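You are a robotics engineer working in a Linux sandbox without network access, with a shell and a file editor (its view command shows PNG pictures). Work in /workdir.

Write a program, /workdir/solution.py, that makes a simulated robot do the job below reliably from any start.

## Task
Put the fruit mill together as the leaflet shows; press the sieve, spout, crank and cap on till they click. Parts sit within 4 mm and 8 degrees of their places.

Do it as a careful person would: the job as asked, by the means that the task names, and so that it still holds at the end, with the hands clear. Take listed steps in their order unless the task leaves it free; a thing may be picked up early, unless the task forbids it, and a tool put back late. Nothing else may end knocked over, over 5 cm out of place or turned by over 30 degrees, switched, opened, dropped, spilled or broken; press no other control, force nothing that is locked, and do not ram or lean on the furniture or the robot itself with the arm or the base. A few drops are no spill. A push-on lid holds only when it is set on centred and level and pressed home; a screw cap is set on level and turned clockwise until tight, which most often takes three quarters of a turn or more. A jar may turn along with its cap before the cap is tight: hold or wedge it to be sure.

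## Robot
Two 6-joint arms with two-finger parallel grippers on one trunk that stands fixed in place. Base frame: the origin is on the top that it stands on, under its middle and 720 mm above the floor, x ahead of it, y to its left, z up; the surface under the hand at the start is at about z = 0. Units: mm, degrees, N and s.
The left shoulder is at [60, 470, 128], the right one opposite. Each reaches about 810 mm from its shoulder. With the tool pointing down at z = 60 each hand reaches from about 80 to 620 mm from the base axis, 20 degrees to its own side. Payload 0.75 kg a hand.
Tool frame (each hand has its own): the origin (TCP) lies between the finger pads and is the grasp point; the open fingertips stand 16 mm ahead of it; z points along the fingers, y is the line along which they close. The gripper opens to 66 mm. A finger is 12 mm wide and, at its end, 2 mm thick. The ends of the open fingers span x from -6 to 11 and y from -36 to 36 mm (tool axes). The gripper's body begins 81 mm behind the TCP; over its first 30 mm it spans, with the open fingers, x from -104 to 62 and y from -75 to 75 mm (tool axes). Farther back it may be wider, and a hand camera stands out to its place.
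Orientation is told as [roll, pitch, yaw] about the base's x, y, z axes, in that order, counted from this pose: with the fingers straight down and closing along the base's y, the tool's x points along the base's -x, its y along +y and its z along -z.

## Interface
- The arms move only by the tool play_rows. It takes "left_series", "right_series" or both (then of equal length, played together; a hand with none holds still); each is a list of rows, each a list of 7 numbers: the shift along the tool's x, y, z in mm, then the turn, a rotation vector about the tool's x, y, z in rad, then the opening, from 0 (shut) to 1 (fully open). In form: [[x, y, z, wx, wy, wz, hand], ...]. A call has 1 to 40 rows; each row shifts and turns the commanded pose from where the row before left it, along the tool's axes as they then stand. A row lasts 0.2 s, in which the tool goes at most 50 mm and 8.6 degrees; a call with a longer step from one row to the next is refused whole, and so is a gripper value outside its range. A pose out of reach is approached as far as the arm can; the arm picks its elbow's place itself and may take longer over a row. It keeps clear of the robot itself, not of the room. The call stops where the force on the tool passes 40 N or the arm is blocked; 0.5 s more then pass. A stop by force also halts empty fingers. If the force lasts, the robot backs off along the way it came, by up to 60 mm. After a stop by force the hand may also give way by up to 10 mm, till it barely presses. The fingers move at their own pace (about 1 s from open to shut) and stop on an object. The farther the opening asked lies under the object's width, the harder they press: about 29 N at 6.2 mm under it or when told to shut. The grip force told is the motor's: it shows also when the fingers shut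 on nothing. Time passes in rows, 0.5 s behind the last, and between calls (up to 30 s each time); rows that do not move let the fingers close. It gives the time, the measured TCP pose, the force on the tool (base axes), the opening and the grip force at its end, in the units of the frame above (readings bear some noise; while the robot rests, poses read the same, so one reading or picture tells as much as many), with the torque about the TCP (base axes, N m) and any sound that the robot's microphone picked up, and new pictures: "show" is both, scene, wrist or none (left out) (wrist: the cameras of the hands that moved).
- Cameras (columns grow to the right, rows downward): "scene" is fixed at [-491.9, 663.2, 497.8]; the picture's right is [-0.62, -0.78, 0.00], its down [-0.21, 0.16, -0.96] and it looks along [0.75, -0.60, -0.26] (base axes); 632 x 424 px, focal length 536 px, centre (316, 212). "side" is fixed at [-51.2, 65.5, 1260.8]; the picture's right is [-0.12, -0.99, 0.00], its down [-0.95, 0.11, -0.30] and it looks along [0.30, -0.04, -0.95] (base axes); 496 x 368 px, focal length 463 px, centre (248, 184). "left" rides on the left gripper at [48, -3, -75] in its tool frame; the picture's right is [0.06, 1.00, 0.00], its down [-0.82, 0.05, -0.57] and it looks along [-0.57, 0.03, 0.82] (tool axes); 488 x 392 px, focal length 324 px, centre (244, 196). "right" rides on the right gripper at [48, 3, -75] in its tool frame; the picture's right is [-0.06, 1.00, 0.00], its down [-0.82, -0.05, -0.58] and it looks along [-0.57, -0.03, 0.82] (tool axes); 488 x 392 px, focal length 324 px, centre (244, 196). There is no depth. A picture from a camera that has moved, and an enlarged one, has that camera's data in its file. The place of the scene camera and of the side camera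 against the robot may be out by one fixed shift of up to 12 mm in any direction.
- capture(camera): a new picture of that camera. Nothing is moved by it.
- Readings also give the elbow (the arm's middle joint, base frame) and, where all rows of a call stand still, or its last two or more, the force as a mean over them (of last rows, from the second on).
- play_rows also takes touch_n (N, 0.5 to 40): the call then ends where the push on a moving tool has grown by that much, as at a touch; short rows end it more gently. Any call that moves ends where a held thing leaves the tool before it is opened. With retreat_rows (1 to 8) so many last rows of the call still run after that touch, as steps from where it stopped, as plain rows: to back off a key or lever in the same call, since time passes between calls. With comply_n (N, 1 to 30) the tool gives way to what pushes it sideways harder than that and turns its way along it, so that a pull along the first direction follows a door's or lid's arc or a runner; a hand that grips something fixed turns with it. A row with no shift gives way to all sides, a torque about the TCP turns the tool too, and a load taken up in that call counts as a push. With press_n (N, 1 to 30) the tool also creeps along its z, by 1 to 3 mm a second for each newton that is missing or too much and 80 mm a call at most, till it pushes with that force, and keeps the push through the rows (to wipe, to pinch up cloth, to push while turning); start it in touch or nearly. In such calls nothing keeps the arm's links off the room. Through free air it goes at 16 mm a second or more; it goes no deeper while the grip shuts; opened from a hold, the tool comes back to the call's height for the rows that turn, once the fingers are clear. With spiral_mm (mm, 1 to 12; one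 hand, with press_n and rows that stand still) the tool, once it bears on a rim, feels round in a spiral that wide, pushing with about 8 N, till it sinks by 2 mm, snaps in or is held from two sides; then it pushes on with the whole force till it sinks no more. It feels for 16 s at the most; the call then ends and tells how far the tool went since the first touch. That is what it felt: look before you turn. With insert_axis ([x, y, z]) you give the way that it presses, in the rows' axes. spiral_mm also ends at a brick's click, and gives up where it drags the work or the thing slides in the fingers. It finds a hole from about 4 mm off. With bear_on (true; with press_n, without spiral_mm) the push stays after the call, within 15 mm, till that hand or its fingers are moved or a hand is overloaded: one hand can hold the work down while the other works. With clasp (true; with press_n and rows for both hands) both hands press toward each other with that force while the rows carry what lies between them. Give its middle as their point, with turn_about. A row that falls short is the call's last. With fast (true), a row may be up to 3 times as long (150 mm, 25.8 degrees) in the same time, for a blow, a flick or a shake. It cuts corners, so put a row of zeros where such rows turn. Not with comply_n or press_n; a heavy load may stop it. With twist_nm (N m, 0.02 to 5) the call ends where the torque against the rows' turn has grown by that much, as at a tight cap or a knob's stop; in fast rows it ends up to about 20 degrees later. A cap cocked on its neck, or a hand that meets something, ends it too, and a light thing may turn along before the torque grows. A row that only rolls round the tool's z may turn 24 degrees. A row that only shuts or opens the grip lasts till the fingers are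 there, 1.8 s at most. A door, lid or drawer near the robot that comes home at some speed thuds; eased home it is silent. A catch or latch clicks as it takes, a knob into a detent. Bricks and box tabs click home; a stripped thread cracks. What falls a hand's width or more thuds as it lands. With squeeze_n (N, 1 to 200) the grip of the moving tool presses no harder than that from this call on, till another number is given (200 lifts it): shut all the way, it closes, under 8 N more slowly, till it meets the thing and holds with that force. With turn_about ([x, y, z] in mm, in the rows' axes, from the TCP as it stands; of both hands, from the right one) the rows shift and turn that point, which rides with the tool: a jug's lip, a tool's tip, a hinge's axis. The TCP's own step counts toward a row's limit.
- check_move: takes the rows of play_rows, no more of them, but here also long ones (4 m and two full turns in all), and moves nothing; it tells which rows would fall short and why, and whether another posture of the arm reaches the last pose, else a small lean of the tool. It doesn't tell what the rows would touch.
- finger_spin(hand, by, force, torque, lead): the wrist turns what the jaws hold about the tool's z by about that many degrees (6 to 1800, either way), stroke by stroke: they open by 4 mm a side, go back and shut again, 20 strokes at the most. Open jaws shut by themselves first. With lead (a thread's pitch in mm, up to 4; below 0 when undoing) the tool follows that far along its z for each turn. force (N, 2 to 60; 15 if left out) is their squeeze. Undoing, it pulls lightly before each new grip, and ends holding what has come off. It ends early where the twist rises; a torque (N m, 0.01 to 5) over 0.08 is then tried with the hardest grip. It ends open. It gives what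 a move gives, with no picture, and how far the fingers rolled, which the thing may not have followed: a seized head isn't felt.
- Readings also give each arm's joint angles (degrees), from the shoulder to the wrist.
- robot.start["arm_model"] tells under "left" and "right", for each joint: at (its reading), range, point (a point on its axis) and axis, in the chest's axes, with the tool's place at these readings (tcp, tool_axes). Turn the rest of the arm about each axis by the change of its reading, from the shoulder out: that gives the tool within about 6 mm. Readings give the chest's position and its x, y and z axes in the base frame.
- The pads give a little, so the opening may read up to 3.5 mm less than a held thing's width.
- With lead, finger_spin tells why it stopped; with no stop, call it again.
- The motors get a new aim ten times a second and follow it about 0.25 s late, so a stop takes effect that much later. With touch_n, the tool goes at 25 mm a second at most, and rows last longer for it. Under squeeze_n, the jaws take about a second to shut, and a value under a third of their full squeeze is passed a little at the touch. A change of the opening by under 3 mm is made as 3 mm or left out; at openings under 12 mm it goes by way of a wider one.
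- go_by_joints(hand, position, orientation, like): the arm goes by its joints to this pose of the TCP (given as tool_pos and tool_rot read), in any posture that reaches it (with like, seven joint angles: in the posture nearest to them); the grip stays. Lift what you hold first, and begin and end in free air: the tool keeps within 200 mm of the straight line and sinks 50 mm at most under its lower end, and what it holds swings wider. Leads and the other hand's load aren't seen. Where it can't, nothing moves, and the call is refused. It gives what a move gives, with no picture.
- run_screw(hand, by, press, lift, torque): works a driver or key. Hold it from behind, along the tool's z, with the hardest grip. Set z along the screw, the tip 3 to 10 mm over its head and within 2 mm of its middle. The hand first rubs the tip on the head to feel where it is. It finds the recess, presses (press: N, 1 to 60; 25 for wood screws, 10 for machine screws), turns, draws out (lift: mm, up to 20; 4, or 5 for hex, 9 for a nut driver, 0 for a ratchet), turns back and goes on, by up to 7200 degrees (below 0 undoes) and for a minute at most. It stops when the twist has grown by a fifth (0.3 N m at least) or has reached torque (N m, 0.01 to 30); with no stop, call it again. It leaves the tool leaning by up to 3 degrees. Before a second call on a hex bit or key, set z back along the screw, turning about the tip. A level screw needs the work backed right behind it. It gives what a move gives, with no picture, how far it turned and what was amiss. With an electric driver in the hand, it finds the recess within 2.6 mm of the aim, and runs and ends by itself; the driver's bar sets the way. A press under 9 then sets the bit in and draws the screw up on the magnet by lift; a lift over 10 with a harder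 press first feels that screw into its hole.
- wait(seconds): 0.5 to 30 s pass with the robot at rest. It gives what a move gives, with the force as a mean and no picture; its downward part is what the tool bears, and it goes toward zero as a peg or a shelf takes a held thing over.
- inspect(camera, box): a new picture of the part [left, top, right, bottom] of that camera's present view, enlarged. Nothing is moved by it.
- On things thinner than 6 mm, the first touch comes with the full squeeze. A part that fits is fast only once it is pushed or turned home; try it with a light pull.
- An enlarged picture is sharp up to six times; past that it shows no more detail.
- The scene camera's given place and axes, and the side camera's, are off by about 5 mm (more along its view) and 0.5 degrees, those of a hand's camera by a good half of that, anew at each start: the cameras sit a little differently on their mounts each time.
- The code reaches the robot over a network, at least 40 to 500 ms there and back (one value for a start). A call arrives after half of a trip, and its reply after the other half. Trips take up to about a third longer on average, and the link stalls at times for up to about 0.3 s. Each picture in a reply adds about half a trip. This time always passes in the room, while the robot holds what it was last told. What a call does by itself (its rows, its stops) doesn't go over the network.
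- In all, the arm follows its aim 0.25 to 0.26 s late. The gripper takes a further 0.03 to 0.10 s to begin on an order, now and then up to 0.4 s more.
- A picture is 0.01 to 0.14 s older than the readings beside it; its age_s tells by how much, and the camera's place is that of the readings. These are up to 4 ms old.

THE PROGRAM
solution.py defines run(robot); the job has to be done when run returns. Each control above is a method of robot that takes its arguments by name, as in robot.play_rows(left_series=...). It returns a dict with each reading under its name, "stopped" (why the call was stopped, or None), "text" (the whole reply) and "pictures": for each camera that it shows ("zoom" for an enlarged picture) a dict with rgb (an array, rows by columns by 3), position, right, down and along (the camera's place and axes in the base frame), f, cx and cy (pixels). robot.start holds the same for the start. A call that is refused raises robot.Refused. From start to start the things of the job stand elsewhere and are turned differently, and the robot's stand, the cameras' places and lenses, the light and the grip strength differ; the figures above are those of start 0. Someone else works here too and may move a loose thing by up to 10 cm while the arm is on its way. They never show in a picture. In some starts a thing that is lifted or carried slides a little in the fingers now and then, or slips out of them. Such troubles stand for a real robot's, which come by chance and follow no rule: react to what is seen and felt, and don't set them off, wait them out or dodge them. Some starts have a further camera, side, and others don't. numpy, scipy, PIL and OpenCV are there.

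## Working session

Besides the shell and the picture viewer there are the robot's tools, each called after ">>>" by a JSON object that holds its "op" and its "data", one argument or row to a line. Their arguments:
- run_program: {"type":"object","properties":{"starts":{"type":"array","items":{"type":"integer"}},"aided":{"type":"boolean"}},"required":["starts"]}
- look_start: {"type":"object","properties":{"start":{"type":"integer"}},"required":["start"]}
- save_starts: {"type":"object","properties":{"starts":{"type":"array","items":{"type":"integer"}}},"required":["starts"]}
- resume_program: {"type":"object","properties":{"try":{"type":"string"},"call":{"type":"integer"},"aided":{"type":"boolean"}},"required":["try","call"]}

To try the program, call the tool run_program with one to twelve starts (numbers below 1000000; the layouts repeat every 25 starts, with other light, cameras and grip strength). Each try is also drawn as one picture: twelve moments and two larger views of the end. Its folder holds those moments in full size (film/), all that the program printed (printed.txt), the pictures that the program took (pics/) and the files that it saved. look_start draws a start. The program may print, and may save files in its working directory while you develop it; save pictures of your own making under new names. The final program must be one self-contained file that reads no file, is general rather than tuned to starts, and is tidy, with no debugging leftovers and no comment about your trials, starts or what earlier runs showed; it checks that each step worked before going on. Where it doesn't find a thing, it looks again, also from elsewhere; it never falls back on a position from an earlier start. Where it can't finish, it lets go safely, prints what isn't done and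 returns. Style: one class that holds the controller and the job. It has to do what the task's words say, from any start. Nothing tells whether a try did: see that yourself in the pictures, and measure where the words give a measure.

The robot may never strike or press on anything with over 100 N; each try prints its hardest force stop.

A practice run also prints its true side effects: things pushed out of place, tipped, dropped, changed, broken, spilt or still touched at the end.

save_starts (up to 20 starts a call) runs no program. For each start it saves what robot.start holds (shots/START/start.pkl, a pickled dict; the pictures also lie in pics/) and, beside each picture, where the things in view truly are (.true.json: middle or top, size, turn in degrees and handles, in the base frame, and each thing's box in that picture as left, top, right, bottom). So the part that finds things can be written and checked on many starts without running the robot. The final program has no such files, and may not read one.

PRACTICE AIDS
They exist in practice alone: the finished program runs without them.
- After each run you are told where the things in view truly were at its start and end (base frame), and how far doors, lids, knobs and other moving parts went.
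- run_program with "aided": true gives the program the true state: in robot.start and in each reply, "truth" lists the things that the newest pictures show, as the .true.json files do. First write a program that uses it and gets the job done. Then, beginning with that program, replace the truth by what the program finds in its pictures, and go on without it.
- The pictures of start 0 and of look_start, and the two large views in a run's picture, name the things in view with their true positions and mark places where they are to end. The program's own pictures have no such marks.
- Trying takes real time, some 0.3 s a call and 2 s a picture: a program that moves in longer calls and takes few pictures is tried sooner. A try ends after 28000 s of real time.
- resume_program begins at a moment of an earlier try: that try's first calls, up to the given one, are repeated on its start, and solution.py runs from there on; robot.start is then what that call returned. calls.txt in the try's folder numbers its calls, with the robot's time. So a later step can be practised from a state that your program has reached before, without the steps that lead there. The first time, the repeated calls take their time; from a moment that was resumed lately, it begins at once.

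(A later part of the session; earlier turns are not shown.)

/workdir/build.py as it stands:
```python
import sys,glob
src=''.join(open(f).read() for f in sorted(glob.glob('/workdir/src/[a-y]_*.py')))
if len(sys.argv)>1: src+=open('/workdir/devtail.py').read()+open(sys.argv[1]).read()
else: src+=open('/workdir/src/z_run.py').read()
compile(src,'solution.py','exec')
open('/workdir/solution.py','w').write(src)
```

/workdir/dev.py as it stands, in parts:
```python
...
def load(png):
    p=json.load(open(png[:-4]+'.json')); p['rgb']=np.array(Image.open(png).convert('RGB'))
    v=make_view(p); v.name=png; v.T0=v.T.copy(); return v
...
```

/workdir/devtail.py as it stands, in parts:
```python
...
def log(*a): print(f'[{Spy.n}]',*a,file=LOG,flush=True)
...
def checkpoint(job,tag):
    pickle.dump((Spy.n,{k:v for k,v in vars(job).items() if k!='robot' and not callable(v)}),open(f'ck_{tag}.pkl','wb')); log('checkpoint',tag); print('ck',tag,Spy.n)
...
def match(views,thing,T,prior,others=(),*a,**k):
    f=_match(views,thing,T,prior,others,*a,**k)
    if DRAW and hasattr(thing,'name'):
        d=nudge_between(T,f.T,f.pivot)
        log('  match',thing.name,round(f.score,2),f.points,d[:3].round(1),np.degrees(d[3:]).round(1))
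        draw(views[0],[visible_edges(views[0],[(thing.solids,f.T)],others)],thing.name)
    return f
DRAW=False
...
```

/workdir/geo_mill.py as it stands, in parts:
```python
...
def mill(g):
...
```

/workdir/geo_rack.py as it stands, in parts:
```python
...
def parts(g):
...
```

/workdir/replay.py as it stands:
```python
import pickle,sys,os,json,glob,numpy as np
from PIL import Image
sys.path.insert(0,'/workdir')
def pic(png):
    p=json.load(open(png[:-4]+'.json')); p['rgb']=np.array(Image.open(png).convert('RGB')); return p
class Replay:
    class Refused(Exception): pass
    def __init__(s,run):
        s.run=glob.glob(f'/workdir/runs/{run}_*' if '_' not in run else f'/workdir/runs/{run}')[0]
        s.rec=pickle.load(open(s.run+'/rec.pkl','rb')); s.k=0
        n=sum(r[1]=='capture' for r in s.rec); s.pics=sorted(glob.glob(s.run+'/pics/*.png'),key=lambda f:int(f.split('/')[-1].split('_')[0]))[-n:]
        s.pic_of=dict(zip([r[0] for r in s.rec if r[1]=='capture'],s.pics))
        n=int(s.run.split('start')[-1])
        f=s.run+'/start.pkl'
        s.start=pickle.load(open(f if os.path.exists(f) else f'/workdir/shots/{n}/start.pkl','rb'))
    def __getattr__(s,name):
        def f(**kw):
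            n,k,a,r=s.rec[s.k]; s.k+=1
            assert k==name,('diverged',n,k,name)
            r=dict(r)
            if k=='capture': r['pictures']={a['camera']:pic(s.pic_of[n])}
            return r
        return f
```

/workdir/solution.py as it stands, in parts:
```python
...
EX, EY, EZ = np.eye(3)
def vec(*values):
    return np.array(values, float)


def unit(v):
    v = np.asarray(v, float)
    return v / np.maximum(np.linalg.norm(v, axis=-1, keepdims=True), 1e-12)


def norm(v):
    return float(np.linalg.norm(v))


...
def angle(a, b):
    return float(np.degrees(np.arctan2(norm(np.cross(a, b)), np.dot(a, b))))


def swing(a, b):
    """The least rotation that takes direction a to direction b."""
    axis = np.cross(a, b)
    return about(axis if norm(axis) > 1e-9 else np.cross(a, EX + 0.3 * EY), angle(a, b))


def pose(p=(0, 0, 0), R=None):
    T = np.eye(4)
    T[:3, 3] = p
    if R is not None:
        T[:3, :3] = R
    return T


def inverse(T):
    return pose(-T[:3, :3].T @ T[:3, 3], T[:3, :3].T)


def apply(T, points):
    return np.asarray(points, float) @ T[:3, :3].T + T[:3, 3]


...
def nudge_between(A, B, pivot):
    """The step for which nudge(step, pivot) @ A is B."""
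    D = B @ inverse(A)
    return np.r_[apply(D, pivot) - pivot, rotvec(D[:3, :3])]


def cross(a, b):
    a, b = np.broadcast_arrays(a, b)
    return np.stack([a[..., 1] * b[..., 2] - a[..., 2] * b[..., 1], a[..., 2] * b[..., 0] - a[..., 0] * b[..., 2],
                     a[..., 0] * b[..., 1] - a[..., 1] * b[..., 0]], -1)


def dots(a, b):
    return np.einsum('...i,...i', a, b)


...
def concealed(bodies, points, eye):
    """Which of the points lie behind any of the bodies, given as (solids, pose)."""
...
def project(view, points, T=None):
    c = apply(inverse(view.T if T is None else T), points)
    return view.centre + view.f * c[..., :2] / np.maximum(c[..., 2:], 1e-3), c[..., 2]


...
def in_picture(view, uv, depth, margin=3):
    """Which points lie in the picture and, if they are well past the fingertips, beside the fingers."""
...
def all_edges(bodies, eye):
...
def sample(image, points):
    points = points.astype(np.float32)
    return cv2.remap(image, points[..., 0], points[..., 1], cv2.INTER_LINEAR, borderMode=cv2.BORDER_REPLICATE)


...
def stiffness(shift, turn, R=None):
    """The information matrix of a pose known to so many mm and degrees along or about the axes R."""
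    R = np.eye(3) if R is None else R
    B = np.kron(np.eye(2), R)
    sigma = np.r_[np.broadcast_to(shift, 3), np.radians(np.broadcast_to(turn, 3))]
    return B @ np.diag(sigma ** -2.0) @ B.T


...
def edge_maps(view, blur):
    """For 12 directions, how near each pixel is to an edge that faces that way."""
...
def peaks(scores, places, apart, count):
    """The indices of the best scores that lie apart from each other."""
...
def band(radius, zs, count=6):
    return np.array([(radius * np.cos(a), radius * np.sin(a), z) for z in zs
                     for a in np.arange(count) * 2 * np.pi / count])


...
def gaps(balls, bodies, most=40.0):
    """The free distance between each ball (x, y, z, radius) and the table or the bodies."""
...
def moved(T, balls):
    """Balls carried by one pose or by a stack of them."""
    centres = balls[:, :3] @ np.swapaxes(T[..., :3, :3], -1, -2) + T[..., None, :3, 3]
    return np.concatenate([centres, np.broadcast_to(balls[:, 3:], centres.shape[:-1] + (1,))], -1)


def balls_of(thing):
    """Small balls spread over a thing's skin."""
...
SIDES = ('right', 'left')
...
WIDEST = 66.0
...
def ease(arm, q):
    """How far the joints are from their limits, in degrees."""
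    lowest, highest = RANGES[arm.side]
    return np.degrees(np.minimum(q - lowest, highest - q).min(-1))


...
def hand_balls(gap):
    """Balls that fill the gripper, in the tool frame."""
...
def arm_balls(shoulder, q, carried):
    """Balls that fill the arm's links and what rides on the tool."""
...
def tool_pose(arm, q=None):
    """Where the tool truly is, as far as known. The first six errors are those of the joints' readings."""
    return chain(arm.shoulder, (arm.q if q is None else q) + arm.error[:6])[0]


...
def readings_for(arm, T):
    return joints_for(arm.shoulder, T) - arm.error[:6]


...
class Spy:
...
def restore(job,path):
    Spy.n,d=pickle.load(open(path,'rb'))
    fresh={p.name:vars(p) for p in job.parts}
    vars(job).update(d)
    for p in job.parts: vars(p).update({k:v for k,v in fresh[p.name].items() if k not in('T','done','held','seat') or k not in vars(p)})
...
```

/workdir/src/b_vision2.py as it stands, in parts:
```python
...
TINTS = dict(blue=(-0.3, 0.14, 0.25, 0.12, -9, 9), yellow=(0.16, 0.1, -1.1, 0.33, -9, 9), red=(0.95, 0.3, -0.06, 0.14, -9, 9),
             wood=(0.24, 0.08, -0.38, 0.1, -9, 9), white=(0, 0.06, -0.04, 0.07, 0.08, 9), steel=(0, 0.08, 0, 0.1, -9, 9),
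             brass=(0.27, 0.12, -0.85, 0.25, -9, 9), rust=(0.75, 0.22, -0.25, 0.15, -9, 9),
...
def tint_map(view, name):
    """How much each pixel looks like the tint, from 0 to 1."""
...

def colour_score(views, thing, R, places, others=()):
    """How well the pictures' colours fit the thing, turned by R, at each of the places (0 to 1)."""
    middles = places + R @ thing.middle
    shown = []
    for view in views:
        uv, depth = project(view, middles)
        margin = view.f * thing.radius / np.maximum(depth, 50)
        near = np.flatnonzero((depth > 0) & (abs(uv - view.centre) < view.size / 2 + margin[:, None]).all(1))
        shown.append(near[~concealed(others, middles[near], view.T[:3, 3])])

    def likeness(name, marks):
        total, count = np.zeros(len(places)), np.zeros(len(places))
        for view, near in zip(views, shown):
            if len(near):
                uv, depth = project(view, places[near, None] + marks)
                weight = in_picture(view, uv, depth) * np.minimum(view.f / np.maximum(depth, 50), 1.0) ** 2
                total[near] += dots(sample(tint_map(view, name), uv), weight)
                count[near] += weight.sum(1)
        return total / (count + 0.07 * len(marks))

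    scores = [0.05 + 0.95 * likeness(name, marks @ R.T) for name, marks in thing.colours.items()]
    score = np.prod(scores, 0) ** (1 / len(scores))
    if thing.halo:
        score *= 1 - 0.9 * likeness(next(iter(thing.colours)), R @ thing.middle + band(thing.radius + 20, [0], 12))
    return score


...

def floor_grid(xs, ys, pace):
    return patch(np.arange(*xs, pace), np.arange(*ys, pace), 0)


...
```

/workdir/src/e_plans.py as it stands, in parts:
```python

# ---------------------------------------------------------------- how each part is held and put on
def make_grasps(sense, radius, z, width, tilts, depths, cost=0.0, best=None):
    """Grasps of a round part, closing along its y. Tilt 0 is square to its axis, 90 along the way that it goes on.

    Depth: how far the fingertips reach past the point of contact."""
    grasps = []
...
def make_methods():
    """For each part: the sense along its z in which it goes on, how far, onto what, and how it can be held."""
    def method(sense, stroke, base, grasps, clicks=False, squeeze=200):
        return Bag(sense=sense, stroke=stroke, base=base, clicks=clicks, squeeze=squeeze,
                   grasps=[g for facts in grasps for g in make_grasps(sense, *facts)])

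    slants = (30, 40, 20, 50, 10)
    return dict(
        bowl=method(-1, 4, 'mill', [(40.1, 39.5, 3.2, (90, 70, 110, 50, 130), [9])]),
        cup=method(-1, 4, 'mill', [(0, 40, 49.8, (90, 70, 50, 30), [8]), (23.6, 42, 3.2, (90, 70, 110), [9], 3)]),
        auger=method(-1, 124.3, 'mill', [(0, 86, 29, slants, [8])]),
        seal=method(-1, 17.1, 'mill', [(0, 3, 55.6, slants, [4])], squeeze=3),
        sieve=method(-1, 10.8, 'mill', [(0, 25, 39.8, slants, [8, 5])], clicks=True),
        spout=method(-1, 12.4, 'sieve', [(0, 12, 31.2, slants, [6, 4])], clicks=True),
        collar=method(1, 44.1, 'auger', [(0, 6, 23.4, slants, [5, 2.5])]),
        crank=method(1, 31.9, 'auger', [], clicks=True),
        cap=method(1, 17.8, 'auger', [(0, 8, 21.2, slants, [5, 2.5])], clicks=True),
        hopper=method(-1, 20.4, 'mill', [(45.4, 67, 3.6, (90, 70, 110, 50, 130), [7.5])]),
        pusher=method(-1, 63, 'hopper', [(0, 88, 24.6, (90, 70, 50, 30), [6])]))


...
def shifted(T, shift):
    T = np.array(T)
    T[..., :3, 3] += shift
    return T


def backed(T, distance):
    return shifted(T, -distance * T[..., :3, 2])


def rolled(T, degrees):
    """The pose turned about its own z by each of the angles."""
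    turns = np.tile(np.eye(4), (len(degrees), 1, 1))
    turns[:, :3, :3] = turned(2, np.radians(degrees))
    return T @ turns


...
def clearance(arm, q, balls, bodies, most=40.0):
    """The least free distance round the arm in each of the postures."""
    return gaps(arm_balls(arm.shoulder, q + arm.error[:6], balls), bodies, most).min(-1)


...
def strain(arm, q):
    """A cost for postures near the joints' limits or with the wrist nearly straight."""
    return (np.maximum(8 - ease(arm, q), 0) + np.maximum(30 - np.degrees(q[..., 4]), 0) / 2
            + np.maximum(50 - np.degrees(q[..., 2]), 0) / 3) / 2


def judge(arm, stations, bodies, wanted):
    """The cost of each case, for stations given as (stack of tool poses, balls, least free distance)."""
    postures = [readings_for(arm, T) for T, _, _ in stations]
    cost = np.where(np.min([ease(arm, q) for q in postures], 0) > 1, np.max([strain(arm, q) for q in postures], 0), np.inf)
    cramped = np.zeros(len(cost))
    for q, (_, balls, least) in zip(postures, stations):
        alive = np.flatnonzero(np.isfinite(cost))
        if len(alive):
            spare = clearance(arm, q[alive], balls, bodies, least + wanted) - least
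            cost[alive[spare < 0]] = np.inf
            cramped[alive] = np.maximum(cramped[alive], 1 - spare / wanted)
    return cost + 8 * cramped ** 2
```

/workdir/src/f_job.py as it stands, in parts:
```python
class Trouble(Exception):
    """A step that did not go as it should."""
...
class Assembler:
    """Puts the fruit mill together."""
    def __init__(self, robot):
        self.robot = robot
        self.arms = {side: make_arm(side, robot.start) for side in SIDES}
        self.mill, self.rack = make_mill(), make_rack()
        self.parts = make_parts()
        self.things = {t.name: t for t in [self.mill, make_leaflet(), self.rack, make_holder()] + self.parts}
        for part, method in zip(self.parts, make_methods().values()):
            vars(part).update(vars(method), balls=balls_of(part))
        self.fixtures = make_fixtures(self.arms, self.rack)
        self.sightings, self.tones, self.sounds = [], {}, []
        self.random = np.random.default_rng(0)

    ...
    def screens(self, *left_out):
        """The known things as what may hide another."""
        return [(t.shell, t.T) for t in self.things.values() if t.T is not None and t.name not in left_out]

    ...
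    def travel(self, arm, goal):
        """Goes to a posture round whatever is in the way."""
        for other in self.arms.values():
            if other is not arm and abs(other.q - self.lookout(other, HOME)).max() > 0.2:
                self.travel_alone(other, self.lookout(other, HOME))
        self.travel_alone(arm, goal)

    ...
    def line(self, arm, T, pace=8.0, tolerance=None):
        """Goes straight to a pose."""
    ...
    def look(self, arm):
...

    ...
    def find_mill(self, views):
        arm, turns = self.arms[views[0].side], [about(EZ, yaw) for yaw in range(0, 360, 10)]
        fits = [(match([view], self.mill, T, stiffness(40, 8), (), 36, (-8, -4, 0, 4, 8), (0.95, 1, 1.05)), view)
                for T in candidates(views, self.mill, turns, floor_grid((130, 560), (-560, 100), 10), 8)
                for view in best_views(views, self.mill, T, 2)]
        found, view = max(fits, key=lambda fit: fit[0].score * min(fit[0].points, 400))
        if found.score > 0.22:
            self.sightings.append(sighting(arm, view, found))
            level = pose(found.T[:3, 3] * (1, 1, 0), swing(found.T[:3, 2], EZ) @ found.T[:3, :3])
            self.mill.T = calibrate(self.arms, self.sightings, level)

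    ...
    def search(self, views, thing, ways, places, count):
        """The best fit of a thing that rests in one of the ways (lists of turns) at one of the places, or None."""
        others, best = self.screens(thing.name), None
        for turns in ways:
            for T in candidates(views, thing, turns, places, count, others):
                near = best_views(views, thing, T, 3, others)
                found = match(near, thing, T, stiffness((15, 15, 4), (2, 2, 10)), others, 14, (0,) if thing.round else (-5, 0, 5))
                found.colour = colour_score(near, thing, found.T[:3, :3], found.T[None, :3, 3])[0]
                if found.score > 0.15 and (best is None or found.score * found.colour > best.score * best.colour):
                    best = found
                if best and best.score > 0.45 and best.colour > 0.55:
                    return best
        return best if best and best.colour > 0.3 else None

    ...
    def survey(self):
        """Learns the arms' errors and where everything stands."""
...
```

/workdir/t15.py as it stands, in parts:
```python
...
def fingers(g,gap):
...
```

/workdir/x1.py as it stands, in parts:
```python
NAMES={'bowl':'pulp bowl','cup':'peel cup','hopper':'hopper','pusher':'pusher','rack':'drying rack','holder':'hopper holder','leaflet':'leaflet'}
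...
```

View /workdir/pics/m.png

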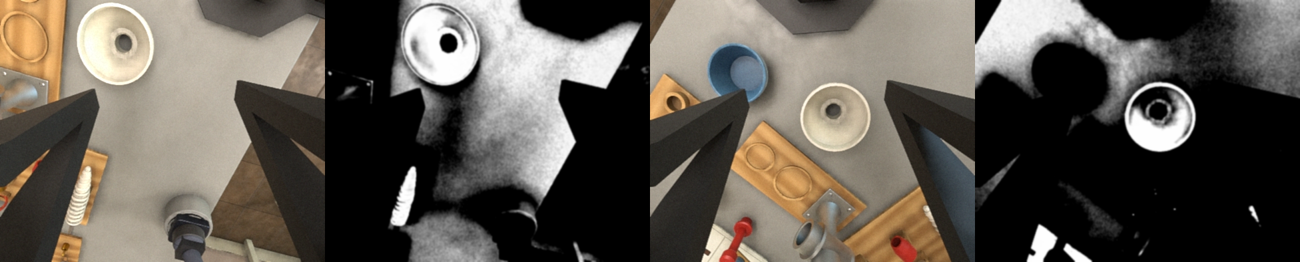

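```bash
cd /workdir && python3 - <<'E'
s=open('src/b_vision2.py').read()
a=s.index('def colour_score'); b=s.index('def floor_grid')
s=s[:a]+'''def shown_at(views, middles, radius, others):
    """For each view, the indices of the places that it shows."""
    shown = []
    for view in views:
        uv, depth = project(view, middles)
        margin = view.f * radius / np.maximum(depth, 50)
        near = np.flatnonzero((depth > 0) & (abs(uv - view.centre) < view.size / 2 + margin[:, None]).all(1))
        shown.append(near[~concealed(others, middles[near], view.T[:3, 3])])
    return shown


def mean_over(views, shown, places, marks, value):
    """For each place, the mean of value(view, points, pixels) over marks and views; near views count most."""
    total, count = np.zeros(len(places)), np.zeros(len(places))
    for view, near in zip(views, shown):
        if len(near):
            points = places[near, None] + marks
            uv, depth = project(view, points)
            weight = in_picture(view, uv, depth) * np.minimum(view.f / np.maximum(depth, 50), 1.0) ** 2
            total[near] += dots(value(view, points, uv), weight)
            count[near] += weight.sum(1)
    return total / (count + 0.07 * len(marks))


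def colour_score(views, thing, R, places, shown=None):
    """How well the pictures' colours fit the thing, turned by R, at each of the places (0 to 1)."""
    shown = shown or [np.arange(len(places))] * len(views)

    def likeness(name, marks):
        return mean_over(views, shown, places, marks, lambda view, _, uv: sample(tint_map(view, name), uv))

    scores = [0.05 + 0.95 * likeness(name, marks @ R.T) for name, marks in thing.colours.items()]
    score = np.prod(scores, 0) ** (1 / len(scores))
    if thing.halo:
        score *= 1 - 0.8 * likeness(next(iter(thing.colours)), R @ thing.middle + band(thing.radius + 15, [0], 12))
    return score


def edge_score(views, thing, R, places, shown):
    """How well the edges that the thing shows from above fit the pictures, at each of the places."""
    P, D, W, _, _ = all_edges([(thing.solids, pose(R=R))], 900 * EZ)
    keep = np.flatnonzero((W > 0.5) & (abs(D[:, 2]) < 0.9))
    keep = keep[~concealed([(thing.solids, pose(R=R))], P[keep] + EZ, 900 * EZ)]
    keep = keep[np.linspace(0, len(keep) - 1, 40).astype(int)]

    def nearness(view, points, uv):
        run = project(view, points + D[keep])[0] - uv
        facing = np.round(np.arctan2(-run[..., 0], run[..., 1]) * 12 / np.pi).astype(int) % 12
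        at = np.clip(uv + 0.5, 0, view.size - 1).astype(int)
        return edge_maps(view, 3)[facing, at[..., 1], at[..., 0]]

    return mean_over(views, shown, places, P[keep], nearness).clip(0)


def candidates(views, thing, turns, places, count, others=(), by_edges=True):
    """The poses, resting on the table, that fit the pictures best."""
    offsets = [-EZ * (thing.corners @ R[2]).min() - vec(1, 1, 0) * (R @ thing.middle) for R in turns]
    name, marks = next(iter(thing.colours.items()))
    spread = np.vstack([marks @ R.T + offset for R, offset in zip(turns, offsets)])
    blur = Bag(colours={name: spread[::len(spread) // 30 + 1]}, middle=spread.mean(0), radius=thing.radius, halo=thing.halo)
    rough = colour_score(views, blur, np.eye(3), places, shown_at(views, places + blur.middle, thing.radius, others))
    places = places[np.argsort(-rough)[:700]]
    shown = shown_at(views, places + blur.middle, thing.radius, others)
    poses, scores = [], []
    for R, offset in zip(turns, offsets):
        score = colour_score(views, thing, R, places + offset, shown)
        if by_edges:
            score *= 0.03 + edge_score(views, thing, R, places + offset, shown)
        for k in peaks(score, places, 0.5 * thing.radius, count):
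            poses.append(pose(places[k] + offset, R))
            scores.append(score[k])
    ends = np.array([np.r_[apply(T, thing.middle), thing.radius * T[:3, 2], thing.radius * T[:3, 0] * (not thing.round)]
                     for T in poses])
    return [poses[k] for k in peaks(scores, ends, 0.5 * thing.radius, count)]


'''+s[b:]
s=s.replace("white=(0, 0.06, -0.04, 0.07, 0.08, 9)","white=(0, 0.06, -0.04, 0.07, 0.04, 9)")
open('src/b_vision2.py','w').write(s)
s=open('src/f_job.py').read()
s=s.replace("floor_grid((130, 560), (-560, 100), 10), 8)","floor_grid((130, 560), (-560, 100), 12), 8, (), False)")
s=s.replace("best.colour > 0.55","best.colour > 0.35").replace("best.colour > 0.3 else","best.colour > 0.2 else")
open('src/f_job.py','w').write(s)
E
python3 build.py x1.py && cat > t24.py <<'E'
from replay import *
os.chdir('/tmp'); exec(open('/workdir/solution.py').read())
L=pickle.load(open('/workdir/layouts.pkl','rb'))
for run in sys.argv[1:]:
    R=Replay(run); j=Assembler(Spy(R)); tr=L[int(R.run.split('start')[-1])%25]; out=[]
    f0=j.find
    def find(views,thing,places):
        t=time.time(); f=f0(views,thing,places); c=tr.get(NAMES[thing.name])
        e=f and c and apply(f.T,thing.middle)-c['centre']
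        out.append(f'{thing.name[:4]} '+(f'{f.score:.2f}/{f.colour:.2f}'+(f' T{angle(f.T[:3,2],EZ):.0f}' if angle(f.T[:3,2],EZ)>5 else '')+('' if e is None else f' e{norm(e[:2]):.0f}') if f else 'NONE')+(f' {time.time()-t:.0f}s' if time.time()-t>5 else '')); return f
    j.find=find
    try: j.survey()
    except Exception as e: out.append(repr(e))
    print(R.run[14:],j.mill.T[:2,3].round(),round(np.degrees(np.arctan2(j.mill.T[1,0],j.mill.T[0,0]))),[sum(s.side==x for s in j.sightings) for x in SIDES],'; '.join(out))
E
python3 t24.py 016
```

```text
016_start4 [ 356. -182.] -90 [8, 2] leaf 0.66/0.88; rack 0.28/0.92; hold 0.43/0.96 e5; bowl 0.47/0.93 e4; cup 0.54/0.74 e6; hopp 0.47/0.51 e4; push 0.36/0.93 e6
```

```bash
cd /workdir && python3 - <<'E'
s=open('src/e_plans.py').read()
a=s.index('def judge')
s=s[:a]+'''def judge(arm, stations):
    """The cost of each case, for stations given as (stack of tool poses, balls, bodies, least free distance)."""
    postures = [readings_for(arm, T) for T, _, _, _ in stations]
    cost = np.max([np.where(ease(arm, q) > 1, strain(arm, q), np.inf) for q in postures], 0)
    cramped = np.zeros(len(cost))
    for q, (_, balls, bodies, least) in zip(postures, stations):
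        alive = np.flatnonzero(np.isfinite(cost))
        if len(alive):
            wanted = 3 + least
            spare = clearance(arm, q[alive], balls, bodies, least + wanted) - least
            cost[alive[spare < 0]] = np.inf
            cramped[alive] += (1 - spare / wanted) ** 2
    return cost + 4 * cramped


def turns_of(part, T):
    """The poses that a part's symmetry makes the same as T; the first has its x up, if it can."""
    if not part.round and part.name != 'auger':
        return T[None]
    x = np.cross(np.cross(T[:3, 2], EZ if abs(T[2, 2]) < 0.95 else EX), T[:3, 2])
    level = pose(T[:3, 3], np.c_[unit(x), np.cross(T[:3, 2], unit(x)), T[:3, 2]])
    return rolled(level, np.arange(0, 360, 10))


def slant(T):
    """How far the fingers are from pointing down, in degrees."""
    return np.degrees(np.arccos(np.clip(-T[..., 2, 2], -1, 1)))


def opened(grasp, room):
    return min(grasp.width + 2 * room, WIDEST)


def best_pick(arm, part, grasp, bodies):
    """The cost and the tool's pose of the best way to take the part with this grasp."""
    G = turns_of(part, part.T) @ grasp.T
    wide, shut = hand_balls(opened(grasp, 9)), hand_balls(grasp.width)
    every = bodies + [(part.shell, part.T)]
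    cost = judge(arm, [(G, shut, bodies, 0.2), (G, wide, every, 0.5), (backed(G, 20), wide, every, 1),
                       (backed(G, HOVER), wide, every, 5), (shifted(G, LIFT * EZ), shut, bodies, 5)])
    cost += slant(G) / 20 + abs(G[:, 2, 1]) * 6
    return cost.min(), G[cost.argmin()]


def best_put(arm, part, grasp, goal, way, stroke, bodies, loose):
    """The cost and the tool's pose of the best way to bring the part to the goal along the way."""
    S = turns_of(part, goal) @ grasp.T
    wide, shut = hand_balls(opened(grasp, 5)), hand_balls(grasp.width)
    load = np.vstack([shut, moved(inverse(grasp.T), part.balls)])
    cost = judge(arm, [(S, shut, bodies, 0.2), (S, wide, bodies, 0.5), (backed(S, HOVER), wide, bodies, 5),
                       (S, load, loose, -3.5), (shifted(S, -way * stroke / 2), shut, bodies, 0.5),
                       (shifted(S, -way * (stroke + STAND_OFF)), load, bodies, 3)])
    camera = S @ arm.mount
    sight = unit(apply(inverse(goal), 0 * EZ) * 0 + goal[:3, 3] - camera[:, :3, 3])
    cost += slant(S) / 20 + abs(S[:, 2, 1]) * 6 + 0 * sight[:, 0]
    return cost.min(), S[cost.argmin()]
'''
s=s.replace("""    camera = S @ arm.mount
    sight = unit(apply(inverse(goal), 0 * EZ) * 0 + goal[:3, 3] - camera[:, :3, 3])
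    cost += slant(S) / 20 + abs(S[:, 2, 1]) * 6 + 0 * sight[:, 0]
""","""    cost += slant(S) / 20 + abs(S[:, 2, 1]) * 6
    if landmark is not None:
        camera = S @ arm.mount
        cost += 8 * (1 - dots(camera[:, :3, 2], unit(landmark - camera[:, :3, 3])))
""").replace("stroke, bodies, loose):","stroke, bodies, loose, landmark):")
s=s.replace("how each part is held and put on\n","how each part is held and put on\nHOVER, LIFT, STAND_OFF = 55.0, 55.0, 25.0\n\n\n")
open('src/e_plans.py','w').write(s)
s=open('src/f_job.py').read()
s=s.replace("vars(part).update(vars(method), balls=balls_of(part))","""end = part.corners[:, 2].max() if method.sense > 0 else part.corners[:, 2].min()
            vars(part).update(vars(method), balls=balls_of(part), lead=end * EZ)""")
open('src/f_job.py','w').write(s)
E
cat > src/g_job.py <<'E'

    # ------------------------------------------------------------ planning
    def plan(self, part, goal, way, stroke, left_out=()):
        """The best arm, grasp and tool poses to take the part and bring it to the goal, or None."""
        bodies = self.bodies(part.name, *left_out)
        loose = self.bodies(part.name, 'mill', *left_out, *(p.name for p in self.parts if p.done))
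        landmark = apply(self.mill.T, vec(10, 0, 70))
        best = Bag(cost=np.inf)
        for grasp in sorted(part.grasps, key=lambda g: g.cost):
            for arm in self.arms.values():
                cost = grasp.cost + (arm.side == 'left')
                if cost < best.cost:
                    taking, G = best_pick(arm, part, grasp, bodies)
                    if cost + taking < best.cost:
                        putting, S = best_put(arm, part, grasp, goal, way, stroke, bodies, loose, landmark)
                        if cost + taking + putting < best.cost:
                            best = Bag(cost=cost + taking + putting, arm=arm, grasp=grasp, pick=inverse(part.T) @ G, put=S)
        return best if np.isfinite(best.cost) else None

    def seat(self, part):
        T = self.mill.T @ part.place
        return T, part.sense * T[:3, 2]

    # ------------------------------------------------------------ taking a part
    def racked(self, part):
        if part.cradle is None or part.T is None:
            return False
        step = nudge_between(self.rack.T @ part.cradle, part.T, part.T[:3, 3])
        return norm(step[:3]) < 8 and angle(part.T[:3, 2], self.rack.T[:3, 0]) < 6

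    def move_rack(self, T):
        for part in self.parts:
            if self.racked(part):
                part.T = T @ inverse(self.rack.T) @ part.T
        self.rack.T = T

    def observe(self, view, part, reach):
        """Corrects the place of a resting part by one view."""
        prior = stiffness((8, 8, 1.5), (1, 1, 1 if abs(part.T[2, 2]) > 0.95 else 6))
        if self.racked(part):
            found = match([view], self.rack, self.rack.T, stiffness((8, 8, 2), (0.5, 0.5, 2)), self.screens('rack'), reach,
                          pivot=part.T[:3, 3])
            if found.score > 0.15:
                self.move_rack(found.T)
                prior, reach = stiffness((1, 1, 3), (1.5, 1.5, 5), part.T[:3, :3]), min(reach, 8)
        found = match([view], part, part.T, prior, self.screens(part.name), reach)
        if found.score < 0.15:
            raise Trouble(f'the {part.name} is not where it was seen')
        part.T = found.T

    def take(self, part, plan):
        arm, grasp = plan.arm, plan.grasp
        self.set_grip(arm, opened(grasp, 9), squeeze_n=part.squeeze)
        self.travel(arm, readings_for(arm, backed(part.T @ plan.pick, HOVER)))
        for reach, distance, tolerance in ((25, 24, 1.5), (8, 0, 0.6)):
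            self.observe(self.look(arm), part, reach)
            self.line(arm, backed(part.T @ plan.pick, distance), 6, tolerance)
        self.set_grip(arm, 0)
        arm.load, arm.grip, arm.grasp = part, inverse(plan.pick), grasp
        start, part.T = tool_pose(arm), None
        self.line(arm, shifted(start, LIFT * EZ), 6)

    def check_load(self, arm, view, reach=0):
        """Measures how the part lies in the fingers."""
        tool, part = tool_pose(arm, view.q), arm.load
        found = match([view], part, tool @ arm.grip, stiffness((3, 0.6, 3), (2, 8, 2), tool[:3, :3]), self.screens(), reach,
                      pivot=apply(tool, arm.grasp.contact))
        if found.score < 0.12:
            raise Trouble(f'the {part.name} is not in the fingers')
        arm.grip = inverse(tool) @ found.T

    # ------------------------------------------------------------ putting a part on
    def sight_seat(self, arm, part, view, reach):
        """Where the part is to end, as this view has it."""
        held = [] if arm.load is None else [(part.shell, tool_pose(arm, view.q) @ arm.grip)]
        mouth = apply(self.mill.T @ part.place, part.lead - part.sense * part.stroke * EZ)
        found = match([view], self.mill, self.mill.T, stiffness(2.5, 0.4), self.screens('mill') + held, reach, pivot=mouth)
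        T = found.T if found.score > 0.15 else self.mill.T
        return T @ part.place

    def tool_for(self, arm, seat, like):
        """The tool's pose, near to 'like', that lays the held part on the seat."""
        part = like @ arm.grip
        return pose(seat[:3, 3], swing(part[:3, 2], seat[:3, 2]) @ part[:3, :3]) @ inverse(arm.grip)

    def line_up(self, part, plan):
        """Brings the held part before its seat; gives the tool's pose for the seated part."""
        arm = plan.arm
        seat, way = self.seat(part)
        self.check_load(arm, self.look(arm), 12)
        S = self.tool_for(arm, seat, plan.put)
        self.travel(arm, readings_for(arm, shifted(S, -way * (part.stroke + STAND_OFF))))
        for reach, distance, tolerance in ((12, 10, 1.0), (0, 4, 0.4)):
            view = self.look(arm)
            self.check_load(arm, view, reach)
            seat = self.sight_seat(arm, part, view, reach)
            S, way = self.tool_for(arm, seat, S), part.sense * seat[:3, 2]
            self.line(arm, shifted(S, -way * (part.stroke + distance)), 4, tolerance)
        return S, way

    def let_go(self, arm):
        part, T = arm.load, tool_pose(arm)
        part.T, arm.load = T @ arm.grip, None
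        self.set_grip(arm, opened(arm.grasp, 5), squeeze_n=200)
        self.line(arm, backed(T, HOVER), 6)
E
cat >> devtail.py <<'E'
_steer=Assembler.steer
def steer(self,arm,goal,tolerance=0.5,tries=8):
    n=Spy.n; o=self.offset(arm,goal); r=_steer(self,arm,goal,tolerance,tries)
    log('  steer',o.round(1),'->',self.offset(arm,goal).round(1),Spy.n-n,'lag',np.degrees(arm.lag).round(1),'slack',np.degrees(arm.slack)); return r
Assembler.steer=steer
_grip=Assembler.set_grip
def set_grip(self,arm,gap,**o):
    _grip(self,arm,gap,**o); log('  grip',round(gap,1),'->',arm.gap,self.reply[arm.side+'_gripper_force'])
Assembler.set_grip=set_grip
def describe(job,part,p):
    if p is None: return f'{part.name}: no plan'
    G=part.T@p.pick
    return f'{part.name}: {p.arm.side} cost {p.cost:.1f} g{p.grasp.cost:.1f} w{p.grasp.width} d{16-p.grasp.contact[2]:.1f} pick z{G[:3,2].round(1)} x{G[:3,0].round(1)} put z{p.put[:3,2].round(1)} x{p.put[:3,0].round(1)}'
E
cat > x3.py <<'E'
def main(job):
    global DRAW
    job.survey(); checkpoint(job,'survey'); DRAW=True
    for part in job.parts[:2]:
        seat,way=job.seat(part); p=job.plan(part,seat,way,part.stroke); log(describe(job,part,p)); arm=p.arm
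        job.take(part,p)
        S,way=job.line_up(part,p)
        job.line(arm,shifted(S,way*2),2); log('end',(tool_pose(arm)[:3,3]-S[:3,3]),arm.force)
        job.let_go(arm); part.done=True
        job.look(arm); log(part.name,part.T[:3,3],seat[:3,3])
        checkpoint(job,part.name)
    part=job.parts[2]
    seat,way=job.seat(part); p=job.plan(part,seat,way,part.stroke); log(describe(job,part,p)); arm=p.arm
    job.take(part,p)
    S,way=job.line_up(part,p); job.S,job.way=S,way; job.look(arm)
    checkpoint(job,part.name)
E
python3 build.py x3.py && cat > t25.py <<'E'
from replay import *
os.chdir('/tmp'); exec(open('/workdir/solution.py').read())
j=Assembler(Spy(Replay('016'))); j.survey()
for part in j.parts:
    t=time.time(); seat,way=j.seat(part); p=j.plan(part,seat,way,part.stroke); print(describe(j,part,p),round(time.time()-t,1)); part.T=seat; part.done=True
E
python3 t25.py
```

```text
bowl: no plan 0.3
cup: no plan 0.5
auger: no plan 0.2
seal: no plan 0.2
sieve: no plan 0.5
spout: no plan 0.3
collar: no plan 0.1
crank: no plan 0.0
cap: no plan 0.1
hopper: no plan 0.4
pusher: no plan 0.2
```

```bash
cd /workdir && sed -i 's/wanted = 3 + least/wanted = 3 + abs(least)/' src/e_plans.py && python3 build.py x3.py && python3 t25.py | sed 's/-0\. / 0. /g'
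```

```text
bowl: no plan 0.5
cup: right cost 1.7 g0.0 w49.8 d8.0 pick z[ 0.  0. -1.] x[-0.2  1.   0. ] put z[ 0.  0. -1.] x[ 0. -1. -0.] 0.1
auger: right cost 3.5 g1.2 w29 d8.0 pick z[ 0.   0.3 -0.9] x[-0.1 -0.9 -0.3] put z[ 0.   0.3 -0.9] x[ 0.  -0.9 -0.3] 0.1
seal: no plan 0.2
sieve: no plan 0.7
spout: right cost 3.5 g1.2 w31.2 d6.0 pick z[ 0.   0.3 -0.9] x[-0.1 -0.9 -0.3] put z[ 0.   0.3 -0.9] x[ 0.  -0.9 -0.3] 0.2
collar: left cost 17.7 g1.2 w23.4 d2.5 pick z[ 0.  -0.5 -0.9] x[ 0.1  0.9 -0.5] put z[ 0.3 -0.5 -0.8] x[ 0.2  0.9 -0.5] 0.1
crank: no plan 0.0
cap: no plan 0.1
hopper: right cost 0.8 g0.0 w3.6 d7.5 pick z[ 0.  0. -1.] x[-0.2  1.   0. ] put z[ 0.  0. -1.] x[0.3 0.9 0. ] 0.1
pusher: right cost 0.7 g0.0 w24.6 d6.0 pick z[ 0.  0. -1.] x[-0.9  0.3  0. ] put z[ 0.  0. -1.] x[0. 1. 0.] 0.1
```

```bash
cd /workdir && cat > t25.py <<'E'
from replay import *
os.chdir('/tmp'); exec(open('/workdir/solution.py').read())
if not os.path.exists('/tmp/j4.pkl'):
    j=Assembler(Spy(Replay('016'))); j.survey(); checkpoint(j,'j4'); os.rename('ck_j4.pkl','j4.pkl')
j=Assembler(Spy(Replay('016'))); restore(j,'/tmp/j4.pkl')
J=judge
def dbg(arm,st):
    c=np.array([np.where(ease(arm,readings_for(arm,T))>1,clearance(arm,readings_for(arm,T),b,bo)-l,-99) for T,b,bo,l in st]); k=c.min(0).argmax()
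    q=readings_for(arm,st[c[:,k].argmin()][0][k]); B=arm_balls(arm.shoulder,q+arm.error[:6],st[c[:,k].argmin()][1]); w=gaps(B,st[c[:,k].argmin()][2]).argmin()
    print('    ',arm.side,c[:,k].round(1),B[w].round(1),w); return J(arm,st)
for part in j.parts:
    t=time.time(); seat,way=j.seat(part); p=j.plan(part,seat,way,part.stroke); print(describe(j,part,p).replace('-0. ',' 0. '),round(time.time()-t,1))
    if part.name in sys.argv[1:]:
        judge=dbg; arm=j.arms['left' if part.sense>0 else 'right']
        for g in [g for g in sorted(part.grasps,key=lambda g:g.cost) if g.contact[2]==max(h.contact[2] for h in part.grasps)][:1]:
            best_pick(arm,part,g,j.bodies(part.name)); best_put(arm,part,g,seat,way,part.stroke,j.bodies(part.name),j.bodies(part.name,'mill',*(p.name for p in j.parts if p.done)),None)
        judge=J
    part.T=seat; part.done=True
E
python3 t25.py bowl seal sieve collar cap | grep -v "^cup\|^auger\|^spout\|^hopper\|^pusher"
```

```text
ck j4 40
bowl: no plan 0.5
     right [28.9  7.5  8.2 33.2 35. ] [ 277.1 -431.7   30.     0.9] 1
     right [ 2.6  2.3 13.1  7.7  3.6 -6.6] [ 365.4 -232.4   84.6    3. ] 304
seal: no plan 0.2
     right [10.9  4.8  8.3 29.9 35. ] [375.2  73.1  32.7   0.9] 2
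     right [-0.1  4.6 29.2 43.5  4.5  3.1] [ 384.7 -214.8  109.3    0.9] 1
sieve: no plan 0.6
     right [13.9  4.3 11.7 29.4 35. ] [347.5  73.8  33.8   0.9] 1
     right [ 4.9  7.4 33.7 43.5  5.5 -2.4] [ 361.2 -291.6  113.9    3. ] 309
collar: left cost 17.7 g1.2 w23.4 d2.5 pick z[ 0.  -0.5 -0.9] x[ 0.1  0.9 -0.5] put z[ 0.3 -0.5 -0.8] x[ 0.2  0.9 -0.5] 0.1
     left [ 1.1  7.3 13.5  5.9 27.7] [401.3  15.7  37.    0.9] 6
     left [ 0.4  0.1 34.8 30.   6.4 19. ] [ 371.4 -152.4  114.4    0.9] 0
crank: no plan 0.0
cap: no plan 0.1
     left [-0.6  6.2 13.6  4.4 16.1] [458.5  21.6  35.2   0.9] 7
     left [ 4.1  6.2 35.  32.7  5.3 19. ] [ 366.2 -122.5  111.3    0.9] 0
```

```bash
cd /workdir && python3 - <<'E'
s=open('src/e_plans.py').read()
s=s.replace("HOVER, LIFT, STAND_OFF = 55.0, 55.0, 25.0","HOVER, LIFT = 55.0, 55.0")
s=s.replace('''    def method(sense, stroke, base, grasps, clicks=False, squeeze=200):
        return Bag(sense=sense, stroke=stroke, base=base, clicks=clicks, squeeze=squeeze,
''','''    def method(sense, stroke, base, grasps, clicks=False, squeeze=200, run=None, aside=0):
        return Bag(sense=sense, stroke=stroke, base=base, clicks=clicks, squeeze=squeeze, run=run or stroke + 25, aside=aside,
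''')
s=s.replace("(90, 70, 110, 50, 130), [9])]),","(90, 70, 110, 50, 130), [9])], run=20, aside=28),")
s=s.replace("squeeze=3)","squeeze=3, run=100)").replace("[8, 5])], clicks=True)","[8, 5])], clicks=True, run=95)")
s=s.replace("(0, 6, 23.4, slants, [5, 2.5])","(0, 5, 23.4, slants, [5, 2.5, 1.5])").replace("21.2, slants, [5, 2.5])","21.2, slants, [5, 2.5, 1.5])")
s=s.replace("def best_put(arm, part, grasp, goal, way, stroke, bodies, loose, landmark):","def best_put(arm, part, grasp, berth, bodies, loose):")
s=s.replace("bring the part to the goal along the way.","bring the part into the berth.").replace("S = turns_of(part, goal) @ grasp.T","S = turns_of(part, berth.T) @ grasp.T")
s=s.replace("[(S, shut, bodies, 0.2), (S, wide, bodies, 0.5),","[(S, shut, bodies, -0.5), (S, wide, bodies, 0),").replace("(G, shut, bodies, 0.2)","(G, shut, bodies, 0)")
s=s.replace("(shifted(S, -way * stroke / 2), shut, bodies, 0.5)","(shifted(S, berth.entry / 2), shut, bodies, 0.5)").replace("(shifted(S, -way * (stroke + STAND_OFF)), load, bodies, 3)","(shifted(S, berth.entry), load, bodies, 3)")
s=s.replace("""    if landmark is not None:
        camera = S @ arm.mount
        cost += 8 * (1 - dots(camera[:, :3, 2], unit(landmark - camera[:, :3, 3])))
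""","""    camera = S @ arm.mount
    cost += 8 * (1 - dots(camera[:, :3, 2], unit(berth.landmark - camera[:, :3, 3])))
""")
open('src/e_plans.py','w').write(s)
s=open('src/g_job.py').read()
s=s.replace("def plan(self, part, goal, way, stroke, left_out=()):","def plan(self, part, berth, left_out=()):").replace("bring it to the goal","bring it into the berth")
s=s.replace("        landmark = apply(self.mill.T, vec(10, 0, 70))\n","").replace("grasp, goal, way, stroke, bodies, loose, landmark)","grasp, berth, bodies, loose)")
s=s.replace('''    def seat(self, part):
        T = self.mill.T @ part.place
        return T, part.sense * T[:3, 2]
''','''    def berth(self, part):
        """A part's place on the mill, the way in which it goes on and the offset at which that way begins."""
        T = self.mill.T @ part.place
        way = part.sense * T[:3, 2]
        return Bag(T=T, way=way, entry=part.aside * self.mill.T[:3, 0] - part.run * way,
                   landmark=apply(self.mill.T, vec(10, 0, 70)))
''')
s=s.replace("        seat, way = self.seat(part)\n","        berth = self.berth(part)\n").replace("S = self.tool_for(arm, seat, plan.put)","S = self.tool_for(arm, berth.T, plan.put)")
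s=s.replace("shifted(S, -way * (part.stroke + STAND_OFF))","shifted(S, berth.entry)")
open('src/g_job.py','w').write(s)
for f in('x3.py','t25.py'):
    s=open(f).read()
    s=s.replace("seat,way=job.seat(part); p=job.plan(part,seat,way,part.stroke)","b=job.berth(part); seat=b.T; p=job.plan(part,b)").replace("seat,way=j.seat(part); p=j.plan(part,seat,way,part.stroke)","b=j.berth(part); seat=b.T; p=j.plan(part,b)")
    s=s.replace("g,seat,way,part.stroke,j.bodies","g,b,j.bodies").replace("p.done)),None)","p.done)))")
    open(f,'w').write(s)
E
python3 build.py x3.py; python3 t25.py
```

```text
bowl: right cost 1.3 g0.0 w3.2 d9.0 pick z[ 0.  0. -1.] x[-0.8 -0.6  0. ] put z[ 0.  0. -1.] x[ 0. -1.  0.] 0.1
cup: right cost 1.7 g0.0 w49.8 d8.0 pick z[ 0.  0. -1.] x[-0.2  1.   0. ] put z[ 0.  0. -1.] x[ 0. -1. -0.] 0.1
auger: right cost 3.3 g1.2 w29 d8.0 pick z[ 0.   0.3 -0.9] x[-0.1 -0.9 -0.3] put z[ 0.   0.3 -0.9] x[ 0.  -0.9 -0.3] 0.1
seal: right cost 6.1 g0.0 w55.6 d4.0 pick z[ 0.   0.5 -0.9] x[-0.1 -0.9 -0.5] put z[ 0.   0.5 -0.9] x[ 0.  -0.9 -0.5] 0.1
sieve: right cost 3.1 g0.0 w39.8 d8.0 pick z[ 0.   0.5 -0.9] x[-0.1 -0.9 -0.5] put z[ 0.   0.5 -0.9] x[ 0.  -0.9 -0.5] 0.2
spout: right cost 3.3 g1.2 w31.2 d6.0 pick z[ 0.   0.3 -0.9] x[-0.1 -0.9 -0.3] put z[ 0.   0.3 -0.9] x[ 0.  -0.9 -0.3] 0.2
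collar: left cost 10.4 g1.8 w23.4 d1.5 pick z[ 0.  -0.5 -0.9] x[ 0.1  0.9 -0.5] put z[ 0.3 -0.5 -0.8] x[ 0.2  0.9 -0.5] 0.2
crank: no plan 0.0
cap: left cost 11.5 g1.8 w21.2 d1.5 pick z[ 0.1 -0.5 -0.9] x[ 0.2  0.9 -0.5] put z[ 0.1 -0.5 -0.9] x[ 0.1  0.9 -0.5] 0.2
hopper: right cost 0.8 g0.0 w3.6 d7.5 pick z[ 0.  0. -1.] x[-0.2  1.   0. ] put z[ 0.  0. -1.] x[0.3 0.9 0. ] 0.1
pusher: right cost 0.7 g0.0 w24.6 d6.0 pick z[ 0.  0. -1.] x[-0.9  0.3  0. ] put z[ 0.  0. -1.] x[0. 1. 0.] 0.1
```

>>> {"op": "run_program", "data": {
  "starts": [4]
}}

```text
start 4: the program ran to its end; ended at 258 s after 155 calls; force stops 0; side effects: mill auger is still touched; picture: runs/017_start4/film.png
truly, at the start (base frame, mm): pulp bowl middle [256.0, -447.0, 24.0], turned 40.0 degrees; peel cup middle [472.0, -374.0, 26.0], turned -40.0 degrees; auger middle [228.0, 12.0, 40.0], turned -100.0 degrees; mill seal middle [404.0, 73.0, 40.0], turned -17.0 degrees; brass collar middle [385.0, 19.0, 40.0], turned -129.0 degrees; hopper middle [206.0, -304.0, 37.0], turned -111.0 degrees; pusher middle [490.0, -277.0, 49.0], turned 127.0 degrees; cone sieve middle [312.0, 56.0, 40.0], turned 84.0 degrees; peel spout middle [304.0, -45.0, 40.0], turned 84.0 degrees; crank middle [431.0, -59.0, 41.0], turned -4.0 degrees; crank cap middle [465.0, 23.0, 40.0], turned 89.0 degrees; leaflet middle [634.0, 502.0, 133.0], turned -90.0 degrees; press handle middle [415.0, 312.0, 17.0], turned -90.0 degrees; hopper holder middle [425.0, -505.0, 11.0], turned -90.0 degrees; drain disc middle [330.0, 322.0, 13.0], turned -90.0 degrees; washer middle [245.0, 332.0, 19.0], turned -90.0 degrees
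truly, at the end (base frame, mm): pulp bowl middle [356.0, -266.0, 32.0], turned 93.0 degrees; peel cup middle [357.0, -343.0, 34.0], turned -50.0 degrees; auger middle [355.0, -327.0, 106.0], turned -12.0 degrees; mill seal middle [404.0, 73.0, 40.0], turned -103.0 degrees; brass collar middle [385.0, 19.0, 40.0], turned -92.0 degrees; hopper middle [206.0, -304.0, 37.0], turned -111.0 degrees; pusher middle [490.0, -277.0, 49.0], turned 127.0 degrees; cone sieve middle [312.0, 56.0, 40.0], turned 86.0 degrees; peel spout middle [304.0, -45.0, 40.0], turned 86.0 degrees; crank middle [431.0, -59.0, 41.0], turned -4.0 degrees; crank cap middle [465.0, 23.0, 40.0], turned 85.0 degrees; hopper holder middle [425.0, -505.0, 11.0], turned -90.0 degrees; leaflet middle [634.0, -210.0, 133.0], turned -90.0 degrees; washer middle [245.0, 332.0, 19.0], turned -90.0 degrees; drain disc middle [330.0, 322.0, 13.0], turned -90.0 degrees; spindle middle [335.0, 207.0, 65.0], turned -90.0 degrees
ck survey 40
ck bowl 82
ck cup 121
ck auger 155
calls 155 real 132
```

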